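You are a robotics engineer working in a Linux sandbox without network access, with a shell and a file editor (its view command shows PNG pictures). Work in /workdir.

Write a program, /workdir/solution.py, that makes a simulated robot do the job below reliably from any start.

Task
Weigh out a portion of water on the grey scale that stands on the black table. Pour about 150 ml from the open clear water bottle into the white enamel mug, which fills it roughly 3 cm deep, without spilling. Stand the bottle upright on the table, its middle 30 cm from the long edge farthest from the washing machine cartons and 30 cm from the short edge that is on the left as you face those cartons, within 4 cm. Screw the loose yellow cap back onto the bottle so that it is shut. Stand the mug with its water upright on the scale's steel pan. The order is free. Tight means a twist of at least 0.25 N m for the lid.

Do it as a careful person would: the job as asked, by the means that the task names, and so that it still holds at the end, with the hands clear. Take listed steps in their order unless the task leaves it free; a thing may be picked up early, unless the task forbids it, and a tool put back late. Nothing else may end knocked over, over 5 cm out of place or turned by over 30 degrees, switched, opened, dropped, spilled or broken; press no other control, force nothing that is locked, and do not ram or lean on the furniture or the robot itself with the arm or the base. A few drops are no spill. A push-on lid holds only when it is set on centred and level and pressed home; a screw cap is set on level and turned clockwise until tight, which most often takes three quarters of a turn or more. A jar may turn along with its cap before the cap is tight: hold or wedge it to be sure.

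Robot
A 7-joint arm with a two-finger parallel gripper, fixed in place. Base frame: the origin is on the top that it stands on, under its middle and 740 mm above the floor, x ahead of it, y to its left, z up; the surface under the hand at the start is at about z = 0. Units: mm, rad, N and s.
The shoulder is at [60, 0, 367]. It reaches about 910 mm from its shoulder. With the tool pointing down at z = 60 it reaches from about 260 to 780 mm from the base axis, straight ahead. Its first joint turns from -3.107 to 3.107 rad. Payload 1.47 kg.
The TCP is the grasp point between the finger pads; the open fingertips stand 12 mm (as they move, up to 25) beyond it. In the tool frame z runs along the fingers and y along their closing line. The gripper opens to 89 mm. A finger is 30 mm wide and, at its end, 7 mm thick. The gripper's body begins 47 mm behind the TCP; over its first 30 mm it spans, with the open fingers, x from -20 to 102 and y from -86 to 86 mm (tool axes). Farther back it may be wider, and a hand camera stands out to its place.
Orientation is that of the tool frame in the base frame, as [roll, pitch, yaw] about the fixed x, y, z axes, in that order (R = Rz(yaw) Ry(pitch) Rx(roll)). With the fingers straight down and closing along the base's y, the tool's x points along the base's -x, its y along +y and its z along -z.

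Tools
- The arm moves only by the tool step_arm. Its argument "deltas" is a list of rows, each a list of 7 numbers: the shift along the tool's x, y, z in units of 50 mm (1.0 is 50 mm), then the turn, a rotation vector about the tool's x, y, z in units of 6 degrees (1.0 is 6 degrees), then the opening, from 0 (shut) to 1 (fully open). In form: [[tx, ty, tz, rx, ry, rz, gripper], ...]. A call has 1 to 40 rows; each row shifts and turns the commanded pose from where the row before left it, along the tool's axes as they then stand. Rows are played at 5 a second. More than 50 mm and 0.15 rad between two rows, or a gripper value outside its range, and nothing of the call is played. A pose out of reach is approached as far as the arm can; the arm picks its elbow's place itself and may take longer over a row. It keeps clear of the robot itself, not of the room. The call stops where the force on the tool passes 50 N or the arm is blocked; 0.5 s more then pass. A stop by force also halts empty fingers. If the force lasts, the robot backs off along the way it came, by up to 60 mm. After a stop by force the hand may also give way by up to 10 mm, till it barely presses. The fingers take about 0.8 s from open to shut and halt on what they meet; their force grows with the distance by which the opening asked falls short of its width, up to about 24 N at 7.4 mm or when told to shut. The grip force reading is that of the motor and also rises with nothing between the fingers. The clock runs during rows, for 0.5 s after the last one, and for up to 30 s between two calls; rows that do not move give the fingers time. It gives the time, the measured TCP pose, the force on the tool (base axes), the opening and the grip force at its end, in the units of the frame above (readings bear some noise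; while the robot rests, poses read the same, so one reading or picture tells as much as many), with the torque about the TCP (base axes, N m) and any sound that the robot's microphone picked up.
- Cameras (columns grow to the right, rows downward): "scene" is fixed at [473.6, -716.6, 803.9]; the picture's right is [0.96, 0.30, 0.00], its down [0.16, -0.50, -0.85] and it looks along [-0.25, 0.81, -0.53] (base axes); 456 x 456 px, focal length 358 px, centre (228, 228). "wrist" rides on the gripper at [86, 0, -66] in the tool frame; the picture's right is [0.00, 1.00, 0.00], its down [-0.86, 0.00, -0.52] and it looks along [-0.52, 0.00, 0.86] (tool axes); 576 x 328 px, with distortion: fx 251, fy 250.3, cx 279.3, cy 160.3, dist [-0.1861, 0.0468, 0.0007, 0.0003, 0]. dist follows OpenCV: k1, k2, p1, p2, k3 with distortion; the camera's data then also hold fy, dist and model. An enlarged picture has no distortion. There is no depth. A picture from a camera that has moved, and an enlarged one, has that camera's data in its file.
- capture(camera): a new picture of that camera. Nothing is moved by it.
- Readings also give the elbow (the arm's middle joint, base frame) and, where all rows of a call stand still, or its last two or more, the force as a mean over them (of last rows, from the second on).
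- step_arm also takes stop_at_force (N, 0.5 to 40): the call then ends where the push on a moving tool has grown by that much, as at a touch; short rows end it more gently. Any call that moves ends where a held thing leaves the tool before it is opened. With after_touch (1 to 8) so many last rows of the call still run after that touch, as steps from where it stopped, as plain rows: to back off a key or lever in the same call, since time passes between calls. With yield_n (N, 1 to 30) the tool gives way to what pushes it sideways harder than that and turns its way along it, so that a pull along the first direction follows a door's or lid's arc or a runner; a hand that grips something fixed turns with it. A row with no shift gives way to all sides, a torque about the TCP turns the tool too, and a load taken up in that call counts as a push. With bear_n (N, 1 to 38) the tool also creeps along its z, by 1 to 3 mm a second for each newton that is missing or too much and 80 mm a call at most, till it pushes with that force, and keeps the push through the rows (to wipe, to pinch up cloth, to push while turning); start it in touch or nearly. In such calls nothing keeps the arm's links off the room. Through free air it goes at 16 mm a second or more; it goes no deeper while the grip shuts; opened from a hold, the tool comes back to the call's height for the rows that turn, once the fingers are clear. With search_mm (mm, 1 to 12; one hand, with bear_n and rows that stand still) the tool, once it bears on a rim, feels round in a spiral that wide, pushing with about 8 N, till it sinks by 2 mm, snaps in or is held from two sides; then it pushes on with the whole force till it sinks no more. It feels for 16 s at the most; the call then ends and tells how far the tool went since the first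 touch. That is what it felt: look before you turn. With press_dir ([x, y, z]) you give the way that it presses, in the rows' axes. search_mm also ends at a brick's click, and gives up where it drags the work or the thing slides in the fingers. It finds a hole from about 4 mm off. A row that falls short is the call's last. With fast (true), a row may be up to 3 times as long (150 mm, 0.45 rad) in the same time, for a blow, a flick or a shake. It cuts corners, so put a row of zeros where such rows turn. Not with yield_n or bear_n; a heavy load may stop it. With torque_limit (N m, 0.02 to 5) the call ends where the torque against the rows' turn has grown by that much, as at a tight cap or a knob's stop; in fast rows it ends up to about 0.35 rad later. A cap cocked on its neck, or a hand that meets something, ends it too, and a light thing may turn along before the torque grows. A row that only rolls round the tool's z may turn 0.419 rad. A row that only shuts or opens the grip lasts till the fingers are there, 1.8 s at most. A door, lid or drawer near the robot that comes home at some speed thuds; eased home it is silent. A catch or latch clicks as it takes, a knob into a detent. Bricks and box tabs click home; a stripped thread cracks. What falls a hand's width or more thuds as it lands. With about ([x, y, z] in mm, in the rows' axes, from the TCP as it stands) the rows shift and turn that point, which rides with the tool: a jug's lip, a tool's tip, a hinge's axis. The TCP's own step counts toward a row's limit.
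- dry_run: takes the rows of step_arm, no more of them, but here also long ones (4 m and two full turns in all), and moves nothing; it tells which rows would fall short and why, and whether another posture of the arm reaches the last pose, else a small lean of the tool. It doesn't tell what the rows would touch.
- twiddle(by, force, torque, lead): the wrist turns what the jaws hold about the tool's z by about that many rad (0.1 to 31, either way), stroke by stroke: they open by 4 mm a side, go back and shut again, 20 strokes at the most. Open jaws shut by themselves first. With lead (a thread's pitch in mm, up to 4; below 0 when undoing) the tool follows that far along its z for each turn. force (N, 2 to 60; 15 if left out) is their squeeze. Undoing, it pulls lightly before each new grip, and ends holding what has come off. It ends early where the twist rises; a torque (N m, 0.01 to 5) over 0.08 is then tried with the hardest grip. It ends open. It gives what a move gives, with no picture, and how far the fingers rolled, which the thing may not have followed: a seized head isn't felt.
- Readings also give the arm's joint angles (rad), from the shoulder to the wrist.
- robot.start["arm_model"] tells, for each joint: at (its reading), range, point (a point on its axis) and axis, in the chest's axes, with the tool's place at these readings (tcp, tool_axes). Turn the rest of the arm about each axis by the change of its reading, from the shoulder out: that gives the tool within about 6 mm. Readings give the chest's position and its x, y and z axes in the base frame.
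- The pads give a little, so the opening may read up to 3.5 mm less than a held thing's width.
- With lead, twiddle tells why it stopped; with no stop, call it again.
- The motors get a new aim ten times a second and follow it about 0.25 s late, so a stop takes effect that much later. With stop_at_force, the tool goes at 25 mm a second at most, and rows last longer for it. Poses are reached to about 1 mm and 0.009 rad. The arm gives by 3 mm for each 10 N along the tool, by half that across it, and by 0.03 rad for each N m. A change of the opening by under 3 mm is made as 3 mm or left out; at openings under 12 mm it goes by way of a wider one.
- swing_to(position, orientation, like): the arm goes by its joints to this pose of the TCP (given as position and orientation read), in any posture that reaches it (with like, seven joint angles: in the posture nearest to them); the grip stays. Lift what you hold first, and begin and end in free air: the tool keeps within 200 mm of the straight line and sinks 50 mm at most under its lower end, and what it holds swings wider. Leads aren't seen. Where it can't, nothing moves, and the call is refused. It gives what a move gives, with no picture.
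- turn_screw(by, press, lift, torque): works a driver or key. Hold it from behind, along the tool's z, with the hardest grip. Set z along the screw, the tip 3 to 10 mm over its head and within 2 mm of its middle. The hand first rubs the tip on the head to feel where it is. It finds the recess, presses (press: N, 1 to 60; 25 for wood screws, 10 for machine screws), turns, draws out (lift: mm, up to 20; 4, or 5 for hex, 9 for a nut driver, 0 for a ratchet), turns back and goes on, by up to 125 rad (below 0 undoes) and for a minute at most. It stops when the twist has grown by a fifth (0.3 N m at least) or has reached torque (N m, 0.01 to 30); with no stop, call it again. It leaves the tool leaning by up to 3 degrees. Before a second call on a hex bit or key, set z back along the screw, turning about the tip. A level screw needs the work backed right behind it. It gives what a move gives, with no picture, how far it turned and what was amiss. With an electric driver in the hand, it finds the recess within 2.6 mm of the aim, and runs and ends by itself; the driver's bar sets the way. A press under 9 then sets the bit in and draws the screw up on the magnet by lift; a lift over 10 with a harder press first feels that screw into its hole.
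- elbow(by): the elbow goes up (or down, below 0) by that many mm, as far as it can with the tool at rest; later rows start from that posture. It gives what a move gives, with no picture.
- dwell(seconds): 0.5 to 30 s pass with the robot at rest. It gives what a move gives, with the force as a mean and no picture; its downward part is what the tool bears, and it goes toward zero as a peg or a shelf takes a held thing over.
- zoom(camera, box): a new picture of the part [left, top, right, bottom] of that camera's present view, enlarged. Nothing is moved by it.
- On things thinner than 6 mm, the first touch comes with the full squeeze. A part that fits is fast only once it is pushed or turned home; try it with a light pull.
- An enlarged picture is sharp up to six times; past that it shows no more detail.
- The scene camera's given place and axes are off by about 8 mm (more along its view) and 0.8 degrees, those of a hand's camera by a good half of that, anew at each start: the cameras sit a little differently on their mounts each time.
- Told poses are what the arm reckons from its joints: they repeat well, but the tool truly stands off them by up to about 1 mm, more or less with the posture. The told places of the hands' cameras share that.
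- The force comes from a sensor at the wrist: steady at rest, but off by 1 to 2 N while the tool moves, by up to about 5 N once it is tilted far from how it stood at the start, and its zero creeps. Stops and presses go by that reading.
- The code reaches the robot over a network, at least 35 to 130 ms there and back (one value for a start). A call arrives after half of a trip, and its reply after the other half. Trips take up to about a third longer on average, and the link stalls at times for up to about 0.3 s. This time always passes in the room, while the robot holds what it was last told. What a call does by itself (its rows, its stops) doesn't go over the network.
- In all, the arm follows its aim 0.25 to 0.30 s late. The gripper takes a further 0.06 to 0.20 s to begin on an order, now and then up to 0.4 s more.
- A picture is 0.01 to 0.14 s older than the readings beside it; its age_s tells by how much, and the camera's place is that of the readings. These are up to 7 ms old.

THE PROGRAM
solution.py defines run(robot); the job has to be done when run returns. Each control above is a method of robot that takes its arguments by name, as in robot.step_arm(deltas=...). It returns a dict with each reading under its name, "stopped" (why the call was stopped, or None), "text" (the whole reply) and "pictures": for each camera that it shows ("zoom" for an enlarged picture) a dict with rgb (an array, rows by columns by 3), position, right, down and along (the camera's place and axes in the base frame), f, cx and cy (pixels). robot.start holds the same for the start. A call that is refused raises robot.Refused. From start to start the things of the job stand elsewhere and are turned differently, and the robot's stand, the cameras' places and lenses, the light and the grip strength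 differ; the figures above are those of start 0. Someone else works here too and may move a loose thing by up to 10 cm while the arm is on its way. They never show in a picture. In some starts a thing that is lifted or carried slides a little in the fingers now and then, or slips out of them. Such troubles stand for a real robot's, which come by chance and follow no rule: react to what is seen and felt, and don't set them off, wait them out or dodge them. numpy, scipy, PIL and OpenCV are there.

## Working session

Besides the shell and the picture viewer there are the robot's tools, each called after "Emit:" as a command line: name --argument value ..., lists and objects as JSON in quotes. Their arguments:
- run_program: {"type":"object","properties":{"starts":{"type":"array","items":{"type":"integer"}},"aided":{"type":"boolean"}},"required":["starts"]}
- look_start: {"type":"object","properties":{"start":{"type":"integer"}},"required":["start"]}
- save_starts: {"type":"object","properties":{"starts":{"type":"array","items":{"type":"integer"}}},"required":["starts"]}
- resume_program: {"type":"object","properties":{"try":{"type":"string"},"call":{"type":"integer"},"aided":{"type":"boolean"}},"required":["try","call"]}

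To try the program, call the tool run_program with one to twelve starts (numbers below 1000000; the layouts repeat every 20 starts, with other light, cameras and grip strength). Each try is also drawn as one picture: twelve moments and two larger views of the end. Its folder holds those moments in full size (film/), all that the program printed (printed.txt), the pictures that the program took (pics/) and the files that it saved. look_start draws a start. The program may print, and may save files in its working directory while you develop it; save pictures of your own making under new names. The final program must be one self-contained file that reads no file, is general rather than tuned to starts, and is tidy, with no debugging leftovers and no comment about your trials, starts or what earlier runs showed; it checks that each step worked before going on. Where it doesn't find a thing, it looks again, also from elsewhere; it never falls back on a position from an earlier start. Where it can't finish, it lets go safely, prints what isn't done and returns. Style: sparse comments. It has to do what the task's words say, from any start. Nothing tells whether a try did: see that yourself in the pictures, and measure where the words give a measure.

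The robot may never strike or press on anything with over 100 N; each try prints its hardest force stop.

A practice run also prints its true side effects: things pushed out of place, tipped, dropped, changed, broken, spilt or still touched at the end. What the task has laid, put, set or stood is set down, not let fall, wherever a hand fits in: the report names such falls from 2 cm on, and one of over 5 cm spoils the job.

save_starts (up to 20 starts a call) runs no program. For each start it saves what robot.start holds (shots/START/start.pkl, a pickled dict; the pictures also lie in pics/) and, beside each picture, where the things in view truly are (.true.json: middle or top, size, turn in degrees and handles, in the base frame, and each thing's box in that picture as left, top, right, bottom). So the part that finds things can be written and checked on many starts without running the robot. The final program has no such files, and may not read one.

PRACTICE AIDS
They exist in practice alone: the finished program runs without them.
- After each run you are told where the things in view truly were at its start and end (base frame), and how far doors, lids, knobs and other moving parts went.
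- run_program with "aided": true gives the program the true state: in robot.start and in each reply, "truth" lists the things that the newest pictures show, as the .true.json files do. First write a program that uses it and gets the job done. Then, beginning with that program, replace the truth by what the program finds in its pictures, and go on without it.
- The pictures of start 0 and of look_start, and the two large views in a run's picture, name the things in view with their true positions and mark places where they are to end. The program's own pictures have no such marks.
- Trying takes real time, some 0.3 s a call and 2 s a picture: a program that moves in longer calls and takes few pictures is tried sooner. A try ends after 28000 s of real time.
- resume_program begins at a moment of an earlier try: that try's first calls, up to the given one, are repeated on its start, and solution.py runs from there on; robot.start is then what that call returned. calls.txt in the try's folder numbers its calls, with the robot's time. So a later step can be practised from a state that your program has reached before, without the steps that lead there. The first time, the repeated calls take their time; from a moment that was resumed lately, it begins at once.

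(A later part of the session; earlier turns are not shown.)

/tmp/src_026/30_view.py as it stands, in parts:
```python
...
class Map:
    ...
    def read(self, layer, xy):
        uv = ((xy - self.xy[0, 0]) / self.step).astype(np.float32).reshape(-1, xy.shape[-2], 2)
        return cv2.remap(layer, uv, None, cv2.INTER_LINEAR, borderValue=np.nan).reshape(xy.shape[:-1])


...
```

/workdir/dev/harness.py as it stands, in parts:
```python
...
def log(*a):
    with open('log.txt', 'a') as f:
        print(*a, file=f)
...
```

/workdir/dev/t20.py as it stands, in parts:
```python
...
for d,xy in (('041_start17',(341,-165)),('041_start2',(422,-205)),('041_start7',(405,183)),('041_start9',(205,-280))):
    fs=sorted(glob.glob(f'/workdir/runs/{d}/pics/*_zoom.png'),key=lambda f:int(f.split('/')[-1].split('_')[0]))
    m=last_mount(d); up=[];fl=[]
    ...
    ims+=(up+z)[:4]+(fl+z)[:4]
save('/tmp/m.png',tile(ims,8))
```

```bash
cd /workdir && cat > dev/q.sh <<'EOF'
#!/bin/bash
for d in /workdir/runs/$1_*; do echo "$(basename $d): $(grep '^poured' $d/log.txt | awk 'NR>1{printf "%s/%s ", $2, $4-140}') taps $(grep -c '^tap' $d/log.txt) trbl $(grep -c ^TROUBLE $d/log.txt) blk $(grep -c blocked $d/log.txt) brk $(grep -c ^approach $d/log.txt) strokes $(grep -c ^twists $d/log.txt) $(grep ^twists $d/log.txt | tail -1 | sed 's/  */ /g' | grep -oE '.{0,24}$')"; done
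EOF
chmod +x dev/q.sh; dev/q.sh 047; grep -E "^(twists|TROUBLE|tap|stroke|cap top)" runs/047_start80/log.txt | sed 's/  */ /g' | cut -c1-140 | head -14; awk '/^cap top/{n++} n==2' runs/047_start80/log.txt | sed 's/  */ /g' | sed -n 7,22p
```

```text
047_start65: 97/120 154/155  taps 1 trbl 1 blk 0 brk 0 strokes 1 4 8 22 26 36 35 42] True
047_start72: 101/105 159/155  taps 2 trbl 0 blk 0 brk 0 strokes 1 4 7 19 25 32 32 32] True
047_start74: 101/80 154/155  taps 1 trbl 0 blk 0 brk 0 strokes 2 twists [34 36 33] True
047_start75: 113/90 152/150  taps 1 trbl 0 blk 0 brk 0 strokes 2 twists [35 34 40] True
047_start76: 104/110 153/150  taps 2 trbl 0 blk 0 brk 0 strokes 1  19 26 30 35 37 38] True
047_start77: 100/120 147/150  taps 6 trbl 0 blk 0 brk 0 strokes 1 3 6 21 27 30 31 32] True
047_start78: 104/100 150/150  taps 1 trbl 0 blk 0 brk 1 strokes 1 4 6 16 23 33 32 31] True
047_start79: 109/90 148/150  taps 1 trbl 0 blk 0 brk 0 strokes 1  18 23 30 35 33 37] True
047_start80: 109/115 149/140  taps 1 trbl 4 blk 0 brk 0 strokes 16 twists [32 31 32] False
047_start90: 108/80 151/155  taps 1 trbl 1 blk 0 brk 1 strokes 1 4 8 23 30 34 37 33] True
tap [-0.3 0.2 -6.5]
stroke [551.5 397.3 230.2] [-0.11 0.09 0.04] [ 0.2 -1.3 4.6] 31.2
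cap top [553.8 395.8 246.5]
twists [ 5 4 4 4 5 2 4 4 3 4 4 4 4 16 20 28 31 33 31] False
cap top [552.7 395.2 244.9]
twists [30 31 25 32 36] False
cap top [554.2 395.9 244.9]
twists [33 30 29 34 32] False
cap top [553.2 395.6 245. ]
twists [32 27 34 32] False
TROUBLE the cap is not tight 588 [552.3 395.5 251.7] 49.5
cap top [552.3 396.3 245.1]
twists [35 34 34] False
cap top [552.4 395.8 245.3]
 press 33 [552.6 394.8 244.3] [-0.06 0.35] 0.0 [ 0.4 0.3 32.8 70. 40. -10. ]
 press 41 [552.7 395. 244.2] [-0.06 0.35] 0.0 [ 0.2 -0.6 40.1 20. 0. 0. ]
 press 42 [553.3 395.3 244.2] [-0.27 0.59] 0.0 [ 0.1 0.3 42. -30. -10. 300. ]
 press 42 [553.5 395.6 244.2] [-0.11 0.54] 0.0 [ 0.4 -0.3 42.3 10. 40. 310. ]
 press 42 [553.2 395.3 244.2] [-0.36 0.59] 0.0 [ 1.2 1.8 41. -70. -90. 250. ]
 press 41 [553.8 395.8 244.2] [-0.31 0.17] 0.0 [ -0.3 0.1 40.5 90. 0. 320. ]
 press 41 [553.7 395.7 244.2] [-0.17 0.36] 0.0 [ 1.6 0.4 41.5 -20. -20. 360. ]
 press 28 [553.8 395.2 244.4] [-0.17 0.37] 0.0 [ 0.9 1.5 28.2 40. 30. 110. ]
 press 14 [553.9 395.4 244.6] [-0.29 0.19] 0.0 [ 0.3 0.3 14.8 10. 0. 10. ]
twists [30 31 25 32 36] False
locate bottle [552.8 395.7] 0.44 [553.06 395.53 207. ] (15.96, 0.91, 90)
 mount [-2.23 0.31 -8.65] [-0.11 0.65 -0.64] 0.0004 miss [0. 0.] [553.06 395.53]
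 stop: stopped in row 9: the force on the tool changed by as much as was asked; the commanded pose now lies on the ro [554. 396.1 244.8]
```

```bash
cd /workdir && for d in runs/04[3457]_*; do echo -n "$(basename $d | sed s/_start/:/)=$(grep -m1 '^cap top' $d/log.txt | tr -d '[]' | awk '{print $5}')/$(grep -B3 -m1 '^twists' $d/log.txt | head -1 | tr -d '[]' | awk '{print $5}') "; done; echo; python - <<'EOF'
import json,glob
import numpy as np
for d in ('047_start80','047_start72','047_start90'):
    L=[l.split() for l in open(f'/workdir/runs/{d}/calls.txt')]
    print(d,open(f'/workdir/runs/{d}/log.txt').read().split('cap top')[0].split('\n')[-9:-2].__repr__()[:700])
EOF
grep -h ^TROUBLE runs/047_start{65,90}/log.txt | cut -c1-150
```

```text
043:42=242.6/240.4 043:45=242.5/240.3 043:46=243.2/240.6 043:47=242.6/240.4 043:48=242.8/240.4 043:49=242.6/240.2 043:63=242.3/240.2 043:64=242.5/240.2 044:46=242.6/240.3 044:50=242.2/239.9 044:51=242.5/240.4 044:52=242.2/240.2 044:53=242.3/240.2 044:54=242.1/239.9 044:55=242.5/240.3 044:56=243.2/241.2 044:57=/ 044:58=242./240.1 044:59=242.5/240.4 044:60=241.9/239.7 045:57=242.2/240. 045:61=242./240. 045:62=242.4/240.5 045:65=242.2/240.3 045:66=242.5/240.3 045:67=242.3/240. 045:68=242.5/240.2 045:69=242.6/240.4 045:70=242.1/239.9 045:71=242.8/240.5 045:72=241.1/239.7 045:73=/ 047:65=242.4/240.2 047:72=241.2/238.7 047:74=242.5/240.1 047:75=242.6/240.2 047:76=242.4/240.4 047:77=242.7/240.3 047:78=242.1/240.1 047:79=242.4/240.2 047:80=246.5/244.2 047:90=242.2/239.9 
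047_start80 ['  mount [-2.23  0.31 -8.65] [-0.11  0.65 -0.64] 0.0004 miss [ 0.31 -0.45] [550.87 396.67]', '  there bottle 55 0.97918737 0.9489999', '    stop: stopped in row 17: the force on the tool changed by as much as was asked; the commanded pose now lies on the r [551.  396.9 232.3]', 'tap [-0.3  0.2 -6.5]', 'stroke [551.5 397.3 230.2] [-0.11  0.09  0.04] [ 0.2 -1.3  4.6] 31.2', 'locate bottle [550.9 396.7] 0.42 [553.58 395.51 207.  ] (16.6, 0.72, 90)', '  mount [-2.23  0.31 -8.65] [-0.11  0.65 -0.64] 0.0004 miss [-0.  0.] [553.58 395.51]']
047_start72 ['    stop: stopped in row 12: the force on the tool changed by as much as was asked; the commanded pose now lies on the r [548.3 397.2 237.1]', 'tap [ 0.4  0.4 -1.4]', '    stop: stopped in row 10: the force on the tool changed by as much as was asked; the commanded pose now lies on the r [547.7 397.6 231.3]', 'tap [-0.8 -0.  -7.6]', 'stroke [548.1 398.5 229.5] [-0.11 -0.13  0.02] [0.4 0.8 3.4] 31.2', 'locate bottle [548.1 397.6] 0.48 [549.2  399.88 207.  ] (15.34, 0.83, 90)', '  mount [1.19 4.24 3.95] [-0.25 -0.17 -0.3 ] 0.0006 miss [-0.  0.] [549.2  399.88]']
047_start90 ['  mount [-1.67 -3.23 -7.69] [-0.09 -0.    0.03] 0.0005 miss [0.03 0.23] [551.23 399.  ]', '  there bottle 60 1.1395123 1.0852723', '    stop: stopped in row 17: the force on the tool changed by as much as was asked; the commanded pose now lies on the r [552.2 399.5 232.7]', 'tap [ 0.1  0.6 -6.9]', 'stroke [552.  399.7 231.4] [-0.06 -0.02  0.03] [-0.1  0.8  4.3] 31.3', 'locate bottle [551.2 399. ] 0.57 [553.08 401.41 207.  ] (15.41, 0.93, 90)', '  mount [-1.67 -3.23 -7.69] [-0.09 -0.    0.03] 0.0005 miss [0. 0.] [553.08 401.41]']
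TROUBLE the cap did not come down on the bottle 492 [   3.9 -210.4  228.2] 31.2
TROUBLE the held thing left the tool; the commanded pose is now the measured one 385 [489.9 119.7 264.6] 0.0
```

View /workdir/runs/047_start80/film.png

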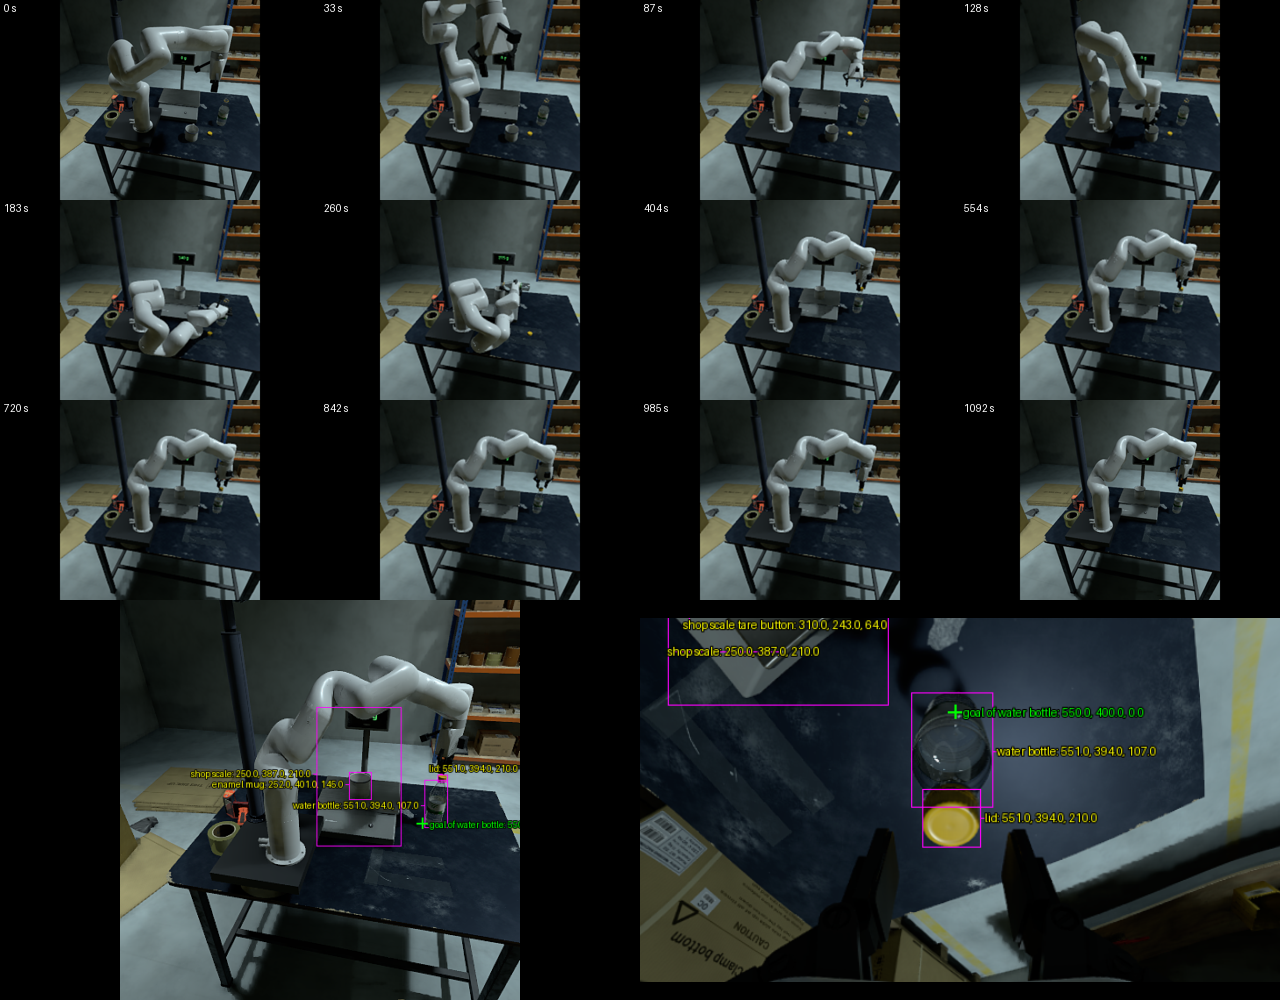

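```bash
cd /workdir && python - <<'EOF'
import glob,cv2,numpy as np
ims=[]
for d in ('047_start80','047_start72','047_start90'):
    fs=sorted(glob.glob(f'/workdir/runs/{d}/pics/*_zoom.png'),key=lambda f:int(f.split('/')[-1].split('_')[0]))
    cand=[]
    for f in fs[::-1]:
        m=cv2.imread(f); h,w=m.shape[:2]; c=m[h//2-10:h//2+10,w//2-10:w//2+10].mean((0,1))
        if c[2]>1.5*c[0]+10: cand.append((f,m[:,w//2-h//2:w//2+h//2]))
    for f,m in (cand[0],cand[2],cand[len(cand)//2],cand[-2]):
        m=cv2.resize(m,(230,230)); cv2.putText(m,f[14:].replace('/pics','')[:-9],(3,12),0,0.4,(0,255,255)); ims.append(m)
cv2.imwrite('/tmp/m.png',np.vstack([np.hstack(ims[k:k+4]) for k in (0,4,8)]))
EOF
grep -vE "^(  mount|  there|locate|handle|  press)" runs/047_start65/log.txt | sed -e 's/array//g' -e 's/  */ /g' | cut -c1-150 | awk '/STEP setting the cap/{f=1} f' | head -16
```

```text
STEP setting the cap on 437
cap offset [-0.16 0. 26.3 ] [241.1 -56.8 26.3] 0.0
gripped cap 31.2 [ 0.08 -0.22 -0.12] [0.04 0.02 0.01]
swing refused 2 [ 0.41 0.43 -1.37 2.23 -1.37 -0.67 0.08] [-0.46 0.07 -0.69 2.36 -0.52 0.15 0.05] [ 533.4 -296.3 319. ] [ 300.14 -494.85 285.65]
TROUBLE the cap did not come down on the bottle 492 [ 3.9 -210.4 228.2] 31.2
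 stop: stopped in row 37: the force on the tool changed by as much as was asked; the commanded pose now lies on the r [241.4 -57.4 25. ]
checked {'cap': ([241.68, -64.73]), 'bottle': ([ 4.37, -210.37]), 'mug': ([ 242.57, -390.96])} [ 4.16 -211.58]
STEP setting the cap on 546
cap offset [ 9.45 -0. 28.7 ] [242.8 -65.2 30.2] -0.3490658503988659
gripped cap 31.2 [-0.18 -0.41 -0.78] [0.04 0.02 0. ]
 stop: stopped in row 15: the force on the tool changed by as much as was asked; the commanded pose now lies on the r [ 3.6 -211.4 236.4]
tap [-0.1 0.8 -6.8]
stroke [ 2.9 -208.2 227.7] [ 0.13 -0.03 0.04] [0. 1. 6.5] 31.6
 stop: stopped in row 10: the force on the tool changed by as much as was asked; the commanded pose now lies on the r [ 2.8 -207.8 242.3]
cap top [ 2.8 -207.7 242.4]
twists [ 5 4 4 3 4 5 5 3 4 4 4 4 8 22 26 36 35 42] True
```

View /tmp/m.png

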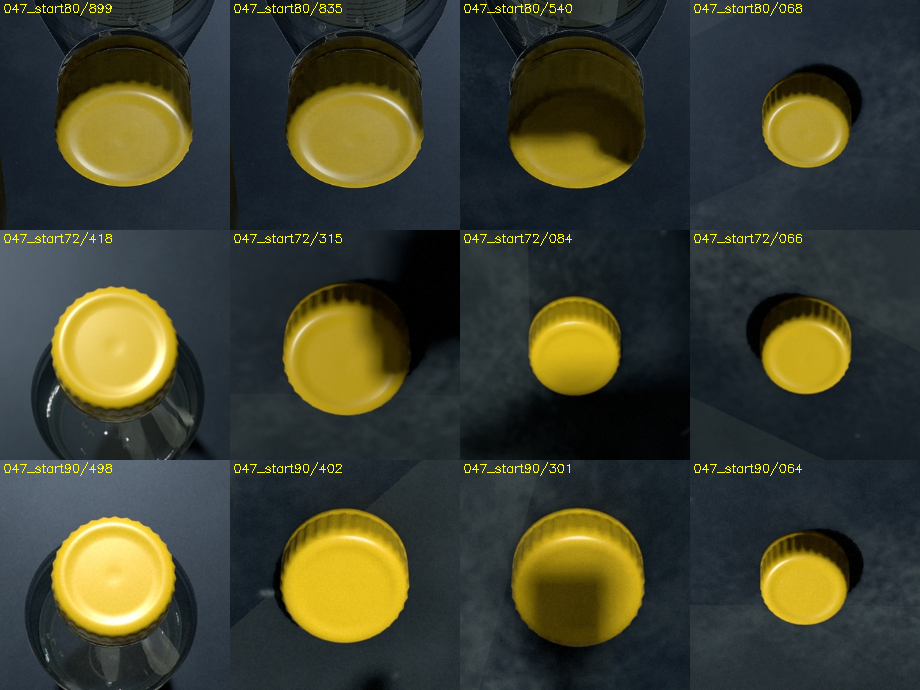

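```bash
cd /workdir && ls && wc -l src/*.py && cat src/50_job.py
```

```text
build.sh
dev
pics
runs
shots
solution.py
src
start0
    89 src/00_head.py
   219 src/10_kin.py
   130 src/20_arm.py
    95 src/30_view.py
   260 src/31_find.py
    16 src/34_digits.py
   121 src/35_eyes.py
   398 src/40_plan.py
   763 src/50_job.py
  2091 total


# ---------------------------------------------------------------- the job

GRAM = 0.00981
MUG_MASS = 140.0
# In degrees: a tilt at which even a full bottle loses little, and by the tilt the grams that each further degree gives.
FIRST_TILT = 61.0
YIELD = [60, 70, 78, 82], [3, 5, 12, 21]
CAP_STEPS = np.array([[90], [50], [20]]) * UP
# How hard to pin the bottle, and how far the arm's aim may lead it before it counts as blocked.
PIN_FORCE, MOST_LAG = 45.0, 37.5
JOINT_STIFFNESS = 1000 * np.array([1400, 1400, 700, 720, 500, 1000, 1000])


class Job:
    def __init__(self, robot):
        self.arm = Arm(robot)
        self.eyes = Eyes(self.arm)
        self.room = self.plan = None
        self.held = self.held_width = self.way_back = None
        self.tare = self.shown = None
        self.poured = self.steepest = 0.0
        self.weighed = self.upside_down = self.cap_on = self.threaded = self.tight = self.doubted = False

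    # Getting about.

    def go(self, options, what):
        """Swings to the best option that can be reached, and gives it."""
        if not len(options):
            raise Failed(f"the arm finds no posture to {what}")
        reason = None
        for k in distinct(options, 4):
            choice = options.take(k)
            try:
                self.arm.swing(choice.first, Space(self.room.shapes(), self.arm.width))
                return choice
            except Stopped as stop:
                log('swing stopped', stop)  #dev
                if self.held and not self.gripping():
                    raise
                reason = stop
        raise Failed(f"the arm could not get there to {what}: {reason}")

    def carry(self, choice, speed=110.0):
        p, R = self.arm.aim
        spin = choice.spin + wrap(yaw_of(choice.R0) - yaw_of(R))
        path = arc(p[None], choice.p1[None], R[None], np.array([spin]), 26, *DETOURS[choice.detour])
        self.arm.travel(path, speed, 0.5)

    def rise(self):
        if self.arm.aim[0][2] < SAFE_Z:
            self.arm.move(at_height(self.arm.aim[0], SAFE_Z))

    # Looking.

    def sweep(self, offset):
        """Pictures of the whole table from high above it."""
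        arm, views = self.arm, []
        space = Space([prism(xy, 0, 430, (400, 400)) for xy in ((650, 0), (250, 600), (250, -600))])
        if arm.p[2] < 550:
            arm.move(at_height(arm.p, 560))
        for k, angle in enumerate(np.radians(np.arange(-96, 97, 16) + offset)[::-1 if azimuth(arm.p) > 0 else 1]):
            radius, lean = (350, 19) if k % 2 else (430, 41)
            p, R = at_height(SHOULDER + radius * heading(angle), 610), hand(angle, np.radians(lean))
            with contextlib.suppress(Stopped):
                arm.swing(arm.kin.solve(np.array([[angle, -0.2, 0, 1.6, 0, 0.8, 0]]), p[None], R[None], 20)[0][0], space)
            views.append(self.eyes.view())
        return views

    def looks(self, kind, ground=0.0):
        return CAPPED if kind is RING and self.cap_on else MUG_ON_PAN if kind is MUG and ground else kind

    def guesses(self, kind, views):
        area = Map(self.room.table, 720, 2.5)
        free = distance(at_height(area.xy, 20), self.room.fixtures()[:2] + OWN_STAND) > 0.6 * kind.radius
        found = self.looks(kind).candidates(views, area, on_table(self.room.table, area.xy, 10) & free, slack=5)
        area = Map(self.room.scale, 190, 2.0)
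        found += self.looks(kind, PAN_Z).candidates(views, area, self.room.on_pan(area.xy, 15), PAN_Z, slack=5)
        log('guesses', kind.name, [(xy.round().tolist(), round(float(s), 2)) for xy, s in found])  #dev
        return [xy for xy, _ in sorted(found, key=lambda pair: -pair[1])[:3]]

    def survey(self):
        views = []
        for offset in (0, -8, -4):
            views += self.sweep(offset)
            table = find_table(views)
            scale = None if table is None else find_scale(views, table)
            if scale is None:
                continue
            self.room = Room(table, scale)
            self.plan = Planner(self.arm, self.room)
            guesses = {kind: self.guesses(kind, views) for kind in (CAP, RING, MUG)}
            self.room.place = {kind: places[0] for kind, places in guesses.items() if places}
            if all(self.confirm(kind, guesses[kind], views) for kind in guesses):
                better = find_table(views), find_scale(views, table)
                if all(pose is not None for pose in better):
                    self.room.table, self.room.scale = better
                self.room.clutter = find_clutter(views, self.room.table, self.room.place.values())
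                log('room', self.room.table, self.room.scale, self.room.mark, self.room.goal, self.room.clutter)  #dev
                return
        raise Failed("the table, the scale, the mug, the bottle or the cap was not found")

    def confirm(self, kind, guesses, views):
        for xy in guesses:
            if self.look(kind, xy, 1):
                for view in views:
                    centre = kind.fit(view, at_height(self.room.place[kind], kind.z), share=0.6)
                    if centre is not None and kind is CAP:
                        self.eyes.sighted(kind, view, centre)
                # Seen from several sides, the cap shows how the camera sits on the hand.
                for _ in self.go_round(kind, self.room.place[kind], 5 if kind is CAP else 0):
                    self.see(kind)
                return True
        return False

    def see(self, kind, guess=None, reach=130.0):
        """Looks for the thing from where the hand is; gives how far it is from where it was thought to be."""
        guess = self.room.place[kind] if guess is None else guess
        view = self.eyes.view()
        grounds = [self.room.ground(guess)]
        if distance(at_height(guess, 20), self.room.fixtures()[:1]) < reach and reach > 60:
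            grounds.append(PAN_Z - grounds[0])
        for ground in grounds:
            xy, near = self.eyes.locate(self.looks(kind, ground), guess, ground, reach, view)
            if xy is not None and self.room.ground(xy) == ground:
                self.room.place[kind] = xy
                if kind is CAP and is_hollow(near, xy, ground):
                    log('hollow')  #dev
                    self.upside_down = True
                if kind is MUG and not ground:
                    handle = find_handle(view, xy, ground)
                    self.room.handle = self.room.handle if handle is None else handle
                    log('handle', None if handle is None else np.degrees(handle))  #dev
                return norm(xy - guess)
        return None

    def look(self, kind, guess=None, tries=3):
        """Goes where the thing can be seen well, and measures its place."""
        guess = self.room.place[kind] if guess is None else guess
        options = self.plan.views(kind, guess, [20, 0, 40, -20], [0, 80])
        for _ in range(tries):
            if not len(options):
                break
            choice = self.go(options, f"look at the {kind.name}")
            if self.see(kind, guess) is not None:
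                return True
            options = options.take((np.abs(wrap(options.yaw - choice.yaw)) > 1) & (options.gap > 0))
        return False

    def go_round(self, kind, xy, count):
        """Brings the camera to one side of that place after another."""
        options = self.plan.views(kind, xy, [-20, 10, 40], [0])
        seen = [self.arm.R]
        for _ in range(count if len(options) else 0):
            R = hand(options.yaw, options.lean)
            novelty = np.min([norm(rotvec(R @ other.T)) + 1.5 * np.abs(R[:, 2, 0] - other[2, 0]) for other in seen], 0)
            cost = norm(options.q - self.arm.q) - 10 * np.minimum(novelty, 1.8)
            yield self.go(options.add(cost=cost), f"look at the {kind.name}")
            seen.append(self.arm.R)

    def find(self, kind):
        """Looks where the thing was, and then everywhere. A mug that has fallen over is stood up."""
        self.rise()
        if kind in self.room.place and self.look(kind):
            return
        for offset in (0, -8):
            for xy in self.guesses(kind, self.sweep(offset)):
                if self.look(kind, xy, 2) or (kind is MUG and self.stand_mug_up(xy) and self.look(kind)):
                    return
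        raise Failed(f"the {kind.name} was not found")

    def gone(self, kind):
        xy = self.room.place[kind]
        return self.looks(kind).gone(self.eyes.view(), xy, self.room.ground(xy))

    def approach(self, kind, planned, steps, width, measured=0):
        """Brings the hand to a thing step by step, looking after each that it is still there.
        After the first few steps its place is measured anew, unless the hand has proved to hide or shade it."""
        arm, false_alarms = self.arm, 0
        for _ in range(6):
            if width is not None:
                arm.grip(width)
            start = self.room.place[kind]
            choice = self.go(planned(), f"get at the {kind.name}")
            R = hand(choice.yaw, choice.lean)
            for k in range(len(steps(choice)) + 1):
                if k and arm.feel(steps(choice)[k - 1], R):
                    break
                if k <= measured and self.see(kind) is not None:
                    if norm(self.room.place[kind] - start) > 9:
                        break
                elif (k <= measured and not false_alarms) or (false_alarms < 2 and self.gone(kind)):
                    break
            else:
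                return choice
            log('approach broken off', kind.name, k)  #dev
            self.find(kind)
            false_alarms += norm(self.room.place[kind] - start) < 3
        raise Failed(f"the hand could not get at the {kind.name}")

    def take(self, kind, width):
        """Shuts the fingers on a thing and lifts it a little."""
        arm = self.arm
        arm.grip(0)
        arm.rest()
        log('gripped', kind.name, arm.width, arm.force, arm.torque)  #dev
        self.eyes.forget(self.looks(kind))
        if abs(arm.width - width) > 5:
            raise Failed(f"the {kind.name} is not between the fingers")
        self.held, self.held_width, arm.trail = kind, arm.width, [arm.aim]
        arm.move(arm.aim[0] + 12 * UP, speed=30)
        if not self.gripping():
            raise Failed(f"the {kind.name} slipped out of the fingers")

    def gripping(self):
        return self.arm.width > 0.75 * self.held_width - 2

    def release(self, width):
        self.arm.grip(width)
        self.held, self.plan.slide = None, 0.0

    def set_down(self, depth, width):
        touched = self.arm.touch(depth, 2.5)
        log('down', self.held.name, touched, self.arm.p, self.arm.force, self.arm.width, self.plan.slide)  #dev
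        if not touched or not self.gripping():
            raise Failed(f"the {self.held.name} did not come to stand")
        self.release(width)

    def bring_back(self):
        arm = self.arm
        home, *way = arm.trail
        if self.held is CAP:
            self.rise()
            arm.swing(self.way_back, Space(self.room.shapes(CAP), arm.width))
            way = []
        above = home[0][2] + 40 + self.plan.slide
        way = [pose for pose in way[::-1] if pose[0][2] > above]
        if way:
            arm.travel(tuple(np.array(part) for part in zip(*way)), 90, 0.4)
        arm.move(at_height(home[0], min(arm.aim[0][2], above)), home[1], 70)

    def let_go(self):
        """Puts what the hand still holds back where it was taken, and lifts the hand clear."""
        arm = self.arm
        arm.sync()
        if self.held and self.gripping():
            with contextlib.suppress(Stopped):
                self.bring_back()
        if self.held:
            if arm.width > 2:
                arm.touch(70, 2.5)
            self.release(FULL_OPEN if self.held_width > 40 else 50)
        elif arm.width < 44:
            arm.grip(44)
        self.rise()

    # The mug.

    def mug_to_scale(self):
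        arm, room = self.arm, self.room

        def steps(choice):
            xy = room.place[MUG]
            return at_height(xy + pinch_offset(choice.yaw), room.ground(xy) + PINCH_Z + np.array([68, 32, 0]))
        choice = self.approach(MUG, self.plan.mug_moves, steps, 44, 1)
        self.take(MUG, 7)
        arm.move(at_height(arm.aim[0], choice.p1[2]), speed=80)
        self.carry(choice)
        room.place[MUG], room.handle = room.mug_target, room.handle + choice.spin
        arm.move(arm.aim[0] - 8 * UP, speed=50)
        self.set_down(50, 44)
        arm.move(arm.aim[0] + 45 * UP, speed=50)
        arm.move(at_height(arm.aim[0], SAFE_Z + 20))
        if self.see(MUG) is None:
            self.find(MUG)

    def stand_mug_up(self, guess):
        """If the mug lies on its side at that place, stands it on the pan; tells whether it did."""
        arm, room = self.arm, self.room
        pose = find_lying_mug([self.eyes.view() for _ in self.go_round(MUG, guess, 5)], guess)
        if pose is None:
            return False
        room.place[MUG], yaw = pose[:2], pose[2]
        xy = pose[:2] + (LYING_HOLD - MUG_H / 2) * heading(yaw)
        arm.grip(FULL_OPEN)
        choice = self.go(self.plan.mug_liftings(xy, yaw), "get at the lying mug")
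        arm.move_exactly(at_height(xy, LYING_Z + 60), choice.R0)
        if arm.touch(60, 6, 3):
            raise Failed("the fingers don't go round the lying mug")
        self.take(MUG, 2 * MUG_R - 4)
        arm.move(choice.p0, speed=80)
        self.carry(choice)
        arm.move(choice.p1, hand(yaw + choice.spin, RIGHTING[-1]))
        arm.move(at_height(choice.p1, PAN_Z + LYING_HOLD + 20), speed=50)
        self.set_down(45, FULL_OPEN)
        room.place[MUG] = room.mug_target
        arm.move(arm.aim[0] - 60 * arm.aim[1][:, 2], speed=50)
        self.rise()
        return True

    # The scale.

    def take_reading(self):
        """Reads the display; the first reading is that of the empty mug. A surprising one has to be read twice."""
        before, shown = self.shown, self.eyes.display(self.room.scale)
        log('poured', round(self.poured), 'shown', shown, 'tare', self.tare)  #dev
        if shown is None or shown < MUG_MASS - 40:
            return None
        self.shown = shown
        if abs(shown - (self.tare or MUG_MASS) - self.poured) > 45 and shown != before:
            return None
        self.tare = self.tare or shown
        self.poured, self.weighed = shown - self.tare, True
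        return shown

    def weigh(self):
        options = self.plan.fronts(self.room.display(0), self.room.scale[2] - np.pi / 2)
        self.arm.grip(FULL_OPEN)
        for _ in range(4):
            if self.weighed or not len(options):
< truncated lines 342-450 >
..., 'felt', round(felt), 'expected', round(expected), 'sum', round(self.poured))  #dev
                if self.poured > aim - 6:
                    return
                step = max(0, (brim or 0) - reached) + np.clip(aim - self.poured - 1, 7, 28) / per_degree
                if tilt + step > np.degrees(MAX_TILT):
                    raise Failed("no more water comes out of the bottle")
                sweep(tilt, tilt + step, 0.15)
                tilt += step
        finally:
            sweep(tilt_of(arm.aim[1]), 0, 0.4)
            arm.trail = trail

    def pour(self):
        arm, room = self.arm, self.room
        choice = self.take_bottle(self.bottle_ways)
        self.carry(choice)
        for _ in range(6):
            self.check_grip()
            rim = at_height(room.place[MUG] + MUG_R * heading(circle(6)), PAN_Z + MUG_H)
            moved = self.peek(rim, UP, lambda: self.see(MUG))
            log('mug moved', moved)  #dev
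            if moved is None or not self.mug_on_pan():
                raise Failed("the mug is no longer in its place on the pan")
            self.check_grip()
            if self.plan.slide > 24:
                break
            if moved > 8:
                options = self.plan.pours(self.plan.here().add(yaw=yaw_of(arm.aim[1])[None]), arm.aim[0])
                if not len(options):
                    raise Failed("the mug is out of the bottle's reach")
                choice = options.best(1).take(0)
                self.carry(choice)
                continue
            self.tip(choice, PORTION if self.poured > PORTION - 85 else PORTION - 48)
            self.check_grip()
            self.peek(room.display([-50, 0, 50]), at_height(heading(room.scale[2] - np.pi / 2), 0), self.take_reading)
            if self.portion_in() or not self.weighed:
                break
        self.stand_bottle()

    def stand_bottle(self):
        arm, room = self.arm, self.room
        self.check_grip()
        options = self.ways_down(self.plan.here(), arm.aim[0][None], yaw_of(arm.aim[1])[None])
        if not len(options):
            raise Failed("no place to stand the bottle")
        choice = options.best(1).take(0)
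        self.carry(choice)
        self.check_grip()
        arm.move(at_height(arm.aim[0], GRIP_Z + self.plan.slide + 28), speed=90)
        self.set_down(50, FULL_OPEN)
        room.place[RING] = choice.spot
        arm.move(arm.aim[0] - at_height(STAND_OFF * heading(choice.down_yaw), 0), speed=50)
        self.rise()
        if self.see(RING) is None:
            self.find(RING)

    def move_bottle(self):
        xy = self.room.place

        def planned():
            o = self.plan.bottle_grips(xy[RING], CARRY_Z)
            return self.ways_down(o, np.tile(at_height(xy[RING], CARRY_Z), (len(o), 1)), o.yaw)
        self.take_bottle(planned)
        self.stand_bottle()

    # The cap.

    def turns(self):
        return self.plan.turns(self.room.place[RING][None], self.room.shapes(RING))

    def take_cap(self):
        """Gives the lean of the fingers and the place of the cap's lower face in tool axes."""
        arm, room = self.arm, self.room

        def steps(choice):
            xy = room.place[CAP]
            return cap_grip(xy, room.ground(xy), choice.yaw, choice.lean) + CAP_STEPS
        choice = self.approach(CAP, lambda: self.plan.cap_moves(room.place[CAP]), steps, 60, 1)
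        self.way_back, xy = choice.first, room.place[CAP]
        arm.move_exactly(steps(choice)[-1] - CAP_STEPS[-1], hand(choice.yaw, choice.lean), 40)
        offset = (at_height(xy, room.ground(xy)) - arm.p) @ arm.R * [1, 0, 1]
        log('cap offset', offset, arm.p, choice.lean)  #dev
        self.take(CAP, 31)
        self.rise()
        return choice.lean, offset

    def move_cap(self):
        """Takes the cap to a spot with room to turn it over."""
        spots = self.plan.free_spots(CAP, 70, self.room.place[CAP])
        spot = next((xy for xy in spots if len(self.plan.cap_rolls(xy)) > 8), None)
        if spot is None:
            raise Failed("no room to turn the cap over")
        lean, _ = self.take_cap()
        choice = self.go(self.plan.cap_moves(spot, [lean]), "put the cap down")
        self.arm.move(choice.low + 10 * UP)
        self.set_down(20, 60)
        self.room.place[CAP] = spot
        self.rise()

    def turn_cap_over(self):
        """Rolls the cap onto its edge, and from there onto its other face."""
        arm, room = self.arm, self.room
        if len(self.plan.cap_rolls(room.place[CAP])) < 4:
            self.move_cap()

        def poses(choice):
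            return roll_poses(room.place[CAP], room.ground(room.place[CAP]), choice.yaw)
        points, axes = poses(self.approach(CAP, lambda: self.plan.cap_rolls(room.place[CAP]),
                                           lambda choice: poses(choice)[0][0] + CAP_STEPS, 60, 1))
        self.eyes.forget(CAP)
        self.upside_down = False
        for _ in range(2):
            arm.move_exactly(points[0], axes[0], 40)
            arm.grip(0)
            log('roll', arm.width, arm.p)  #dev
            if abs(arm.width - 31) > 5:
                raise Failed("the cap could not be turned over")
            arm.travel((points, axes), 40)
            arm.touch(7, 2, 0.6)
            log('roll down', arm.p - points[-1], arm.force)  #dev
            arm.grip(42)
            arm.travel((points[:0:-1], axes[:0:-1]), 40)
        self.find(CAP)

    def seat_cap(self, R, offset):
        """Taps the cap lightly on the neck, each time where the neck is most likely to be, until it sinks over it."""
        arm, spots = self.arm, Map(self.room.place[RING], 6, 0.2).xy
        odds = (1 + norm(spots - self.room.place[RING]) ** 2 / 6) ** -3
        rim = None
        for _ in range(30):
            spot = spots.reshape(-1, 2)[blur(odds, 2).argmax()]
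            arm.move_exactly(at_height(spot, rim + 2 if rim else BOTTLE_H + 9) - R @ offset, R, 30)
            if not arm.touch(12 if rim else 20, 3) or not self.gripping():
                raise Failed("the cap did not come down on the bottle")
            cap = arm.p + arm.R @ offset
            log('tap', ((cap - at_height(self.room.place[RING], BOTTLE_H)) @ hand(yaw_of(R)) * [1, 1, -1]).round(1))  #dev
            if cap[2] < max(rim or 0, BOTTLE_H) - 3.5:
                return
            rim = max(rim or 0, cap[2])
            odds *= 1 - 0.9 / (1 + (norm(spots - cap[:2]) / 0.65) ** 8)
            arm.move(arm.aim[0] + 2.5 * UP, speed=30)
        raise Failed("the cap does not go onto the neck")

    def set_cap_on(self):
        arm, room = self.arm, self.room
        if not len(self.turns()):
            self.move_bottle()
        lean, offset = self.take_cap()
        if self.upside_down:
            raise Failed("the cap is upside down")

        def steps(choice):
            return at_height(room.place[RING], BOTTLE_H + np.array([30, 14])) - hand(choice.yaw, lean) @ offset
        choice = self.approach(RING, lambda: self.plan.cap_settings(lean, offset), steps, None, 1)
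        self.seat_cap(hand(choice.yaw, lean), offset)
        self.cap_on, self.held = True, None
        del room.place[CAP]
        self.eyes.forget(RING)
        if lean:
            self.release(50)
            self.rise()
        self.screw(gripped=not lean)

    def over_cap(self):
        self.approach(RING, self.turns, lambda choice: at_height(self.room.place[RING], np.array([252.0])), 50, 1)

    def turn_back(self, start):
        arm = self.arm
        arm.sync()
        turned = wrap(yaw_of(start) - yaw_of(arm.R) - STROKE / 2) + STROKE / 2
        arm.travel(spin_on_the_spot(arm.p[None], rot_z(-turned)[None] @ start, turned, 8), rate=0.7)
        arm.move(at_height(self.room.place[RING], 252))
        self.eyes.forget(CAPPED)

    def screw(self, gripped=False):
        """Starts the cap on its thread with one stroke, bearing on it lightly."""
        arm = self.arm
        if not gripped:
            self.over_cap()
            arm.move_exactly(at_height(self.room.place[RING], TURN_Z), arm.aim[1], 40)
            arm.grip(0)
        if abs(arm.width - 31) > 4:
            raise Failed("the cap is not between the fingers")
        p, R = arm.aim
        arm.play([(p, rot_z(-a) @ R) for a in np.linspace(0, STROKE, 14)[1:]], bear_n=5, torque_limit=0.15)
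        log('stroke', arm.p, arm.torque, arm.force, arm.width)  #dev
        self.threaded = True
        self.release(50)
        self.turn_back(hand(yaw_of(R)))
        snap(self)  #dev
        self.tighten(over=True)

    def tighten(self, over=False):
        if not over:
            self.over_cap()
        start = hand(yaw_of(self.arm.aim[1]))
        for _ in range(4):
            if self.see(RING, reach=20) is None:
                self.over_cap()
                start = hand(yaw_of(self.arm.aim[1]))
            self.arm.move_exactly(at_height(self.room.place[RING], SHUT_H + 35), start)
            self.tight = self.pin_and_twist()
            if self.tight:
                return self.rise()
            self.turn_back(start)
        raise Failed("the cap is not tight")

    def pin_and_twist(self):
        """Pins the bottle to the table with the fingertips on its cap, so that it can't turn along, and twists.
        Tells whether the cap has become tight."""
        arm = self.arm
        arm.grip(0)
        if not arm.touch(14, 2):
            raise Failed("the cap is not on the bottle")
        log('cap top', arm.p)  #dev
        arm.move(arm.aim[0] + UP)
        arm.rest(2)
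        zero = np.r_[arm.force, 1000 * arm.torque]
        J = arm.kin.jacobian(arm.q[None])[2][0]
        give = J / JOINT_STIFFNESS @ J.T + np.diag([0.15, 0.15, 0.31, 3e-5, 3e-5, 0])

        def load():
            return np.r_[arm.force, 1000 * arm.torque] - zero

        def press(push, twist=0.0):
            """Brings the push to that force and every other load to nothing."""
            error = (load() - [0, 0, push, 0, 0, 0]) * [0.7, 0.7, 1, 0.7, 0.7, 0]
            level = 0.4 * np.cross(arm.R[:, 2], -UP)[:2]
            shift = np.r_[(give @ error)[:5] + np.r_[0, 0, 0, 2e-5 * error[3:5] + level], -twist]
            p, R = arm.aim
            arm.play([(p + t * shift[:3], rot(t * shift[3:]) @ R) for t in ((0.5, 1) if twist else (0.5, 1, 1, 1))])
            log('  press', round(push), arm.p, np.degrees(arm.R[:2, 2]), arm.width, load().round(1))  #dev
        twists, turned = [0.0] * 3, 0.0
        for _ in range(60):
            if np.sum(np.array(twists) > 0.3) > 2 or turned > STROKE - 0.1 or arm.width > 10 or norm(arm.R[:2, 2]) > 0.05:
                break
            pin = min(PIN_FORCE, load()[2] + (MOST_LAG - norm(arm.aim[0] - arm.p)) / give[2, 2])
            if load()[2] < pin - 5:
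                press(min(pin, load()[2] + np.clip(load()[2], 3, 8)))
            else:
                step = 0.14 if twists[-1] < 0.1 else 0.07
                press(pin, step)
                turned += step
                twists.append(load()[5] / 1000)
        down = arm.p[2] < SHUT_H + 25
        for push in (28, 14):
            if load()[2] > push:
                press(push)
        arm.play([(arm.aim[0] + rise * UP, arm.aim[1]) for rise in (2, 4, 6)])
        arm.grip(50)
        arm.sync()
        arm.move(at_height(arm.p, SHUT_H + 35), speed=40)
        log('twists', (np.array(twists[3:]) * 100).round().astype(int), down)  #dev
        return down and sorted(twists)[-2] > 0.285

    def deliver(self):
        """Carries the shut bottle to its goal by the cap."""
        arm, room = self.arm, self.room

        def steps(choice):
            return at_height(room.place[RING], BOTTLE_H - 4 + np.array([28, 0])) - 14 * hand(choice.yaw, choice.lean)[:, 2]
        choice = self.approach(RING, lambda: self.plan.deliveries(30), steps, 60)
        empty = arm.steady_force()
        self.take(RING, 31)
        arm.move(at_height(arm.aim[0], choice.p1[2]), speed=50)
        if (empty - arm.steady_force())[2] < 40 * GRAM:
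            raise Failed("the bottle did not come up with its cap")
        self.carry(choice, 90)
        room.place[RING] = room.goal
        arm.move(arm.aim[0] - 15 * UP, speed=40)
        self.set_down(30, 60)
        arm.move(arm.aim[0] + 50 * UP, speed=50)

    # The whole.

    def mug_on_pan(self):
        return bool(self.room.on_pan(self.room.place[MUG], MUG_R + 8))

    def portion_in(self):
        return self.poured > PORTION - 12

    def check(self):
        """Looks where the loose things really are."""
        for kind in list(self.room.place):
            self.find(kind)
        log('checked', {kind.name: xy for kind, xy in self.room.place.items()}, self.room.mark)  #dev

    def undone(self):
        """What is still to do, with the steps that do it."""
        if self.room is None or len(self.room.place) + self.cap_on < 3:
            return [("finding the things, and all that follows", self.survey)]
        steps = [(self.mug_on_pan(), "standing the mug on the scale", self.mug_to_scale),
                 (self.weighed, "reading the scale", self.weigh),
                 (self.portion_in(), "pouring the portion", self.pour),
                 (not self.upside_down, "turning the cap over", self.turn_cap_over),
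                 (self.cap_on, "setting the cap on", self.set_cap_on),
                 (self.threaded, "screwing the cap on", self.screw),
                 (self.tight, "tightening the cap", self.tighten),
                 (norm(self.room.place[RING] - self.room.mark) < 30, "standing the bottle at its place", self.deliver)]
        return [(what, step) for done, what, step in steps if not done]


def run(robot):
    job = Job(robot)
    restore(job)  #dev
    troubles, sure = [], False
    for _ in range(30):
        undone = job.undone()
        if (sure and not undone) or len(troubles) > 6 or len(troubles) > len(set(troubles)) + 2:
            break
        try:
            if job.room and (not undone or job.doubted):
                job.check()
                sure, job.doubted = True, False
            else:
                sure = False
                log('STEP', undone[0][0], round(job.arm.clock))  #dev
                snap(job)  #dev
                undone[0][1]()
        except Failed as trouble:
            log('TROUBLE', trouble, round(job.arm.clock), job.arm.p, job.arm.width)  #dev
            troubles.append(str(trouble))
            job.doubted = True
            try:
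                job.let_go()
            except Failed as trouble:
                log('TROUBLE in letting go', trouble)  #dev
                troubles.append(str(trouble))
    log('END', round(job.arm.clock), [what for what, _ in job.undone()], troubles)  #dev
    if job.poured > PORTION + 25:
        print(f"Not as asked: the mug holds {job.poured:.0f} ml.")
    if job.undone() or not sure:
        print("Not done:", "; ".join(what for what, _ in job.undone()) or "the last check", "- because", *troubles[-1:])
```

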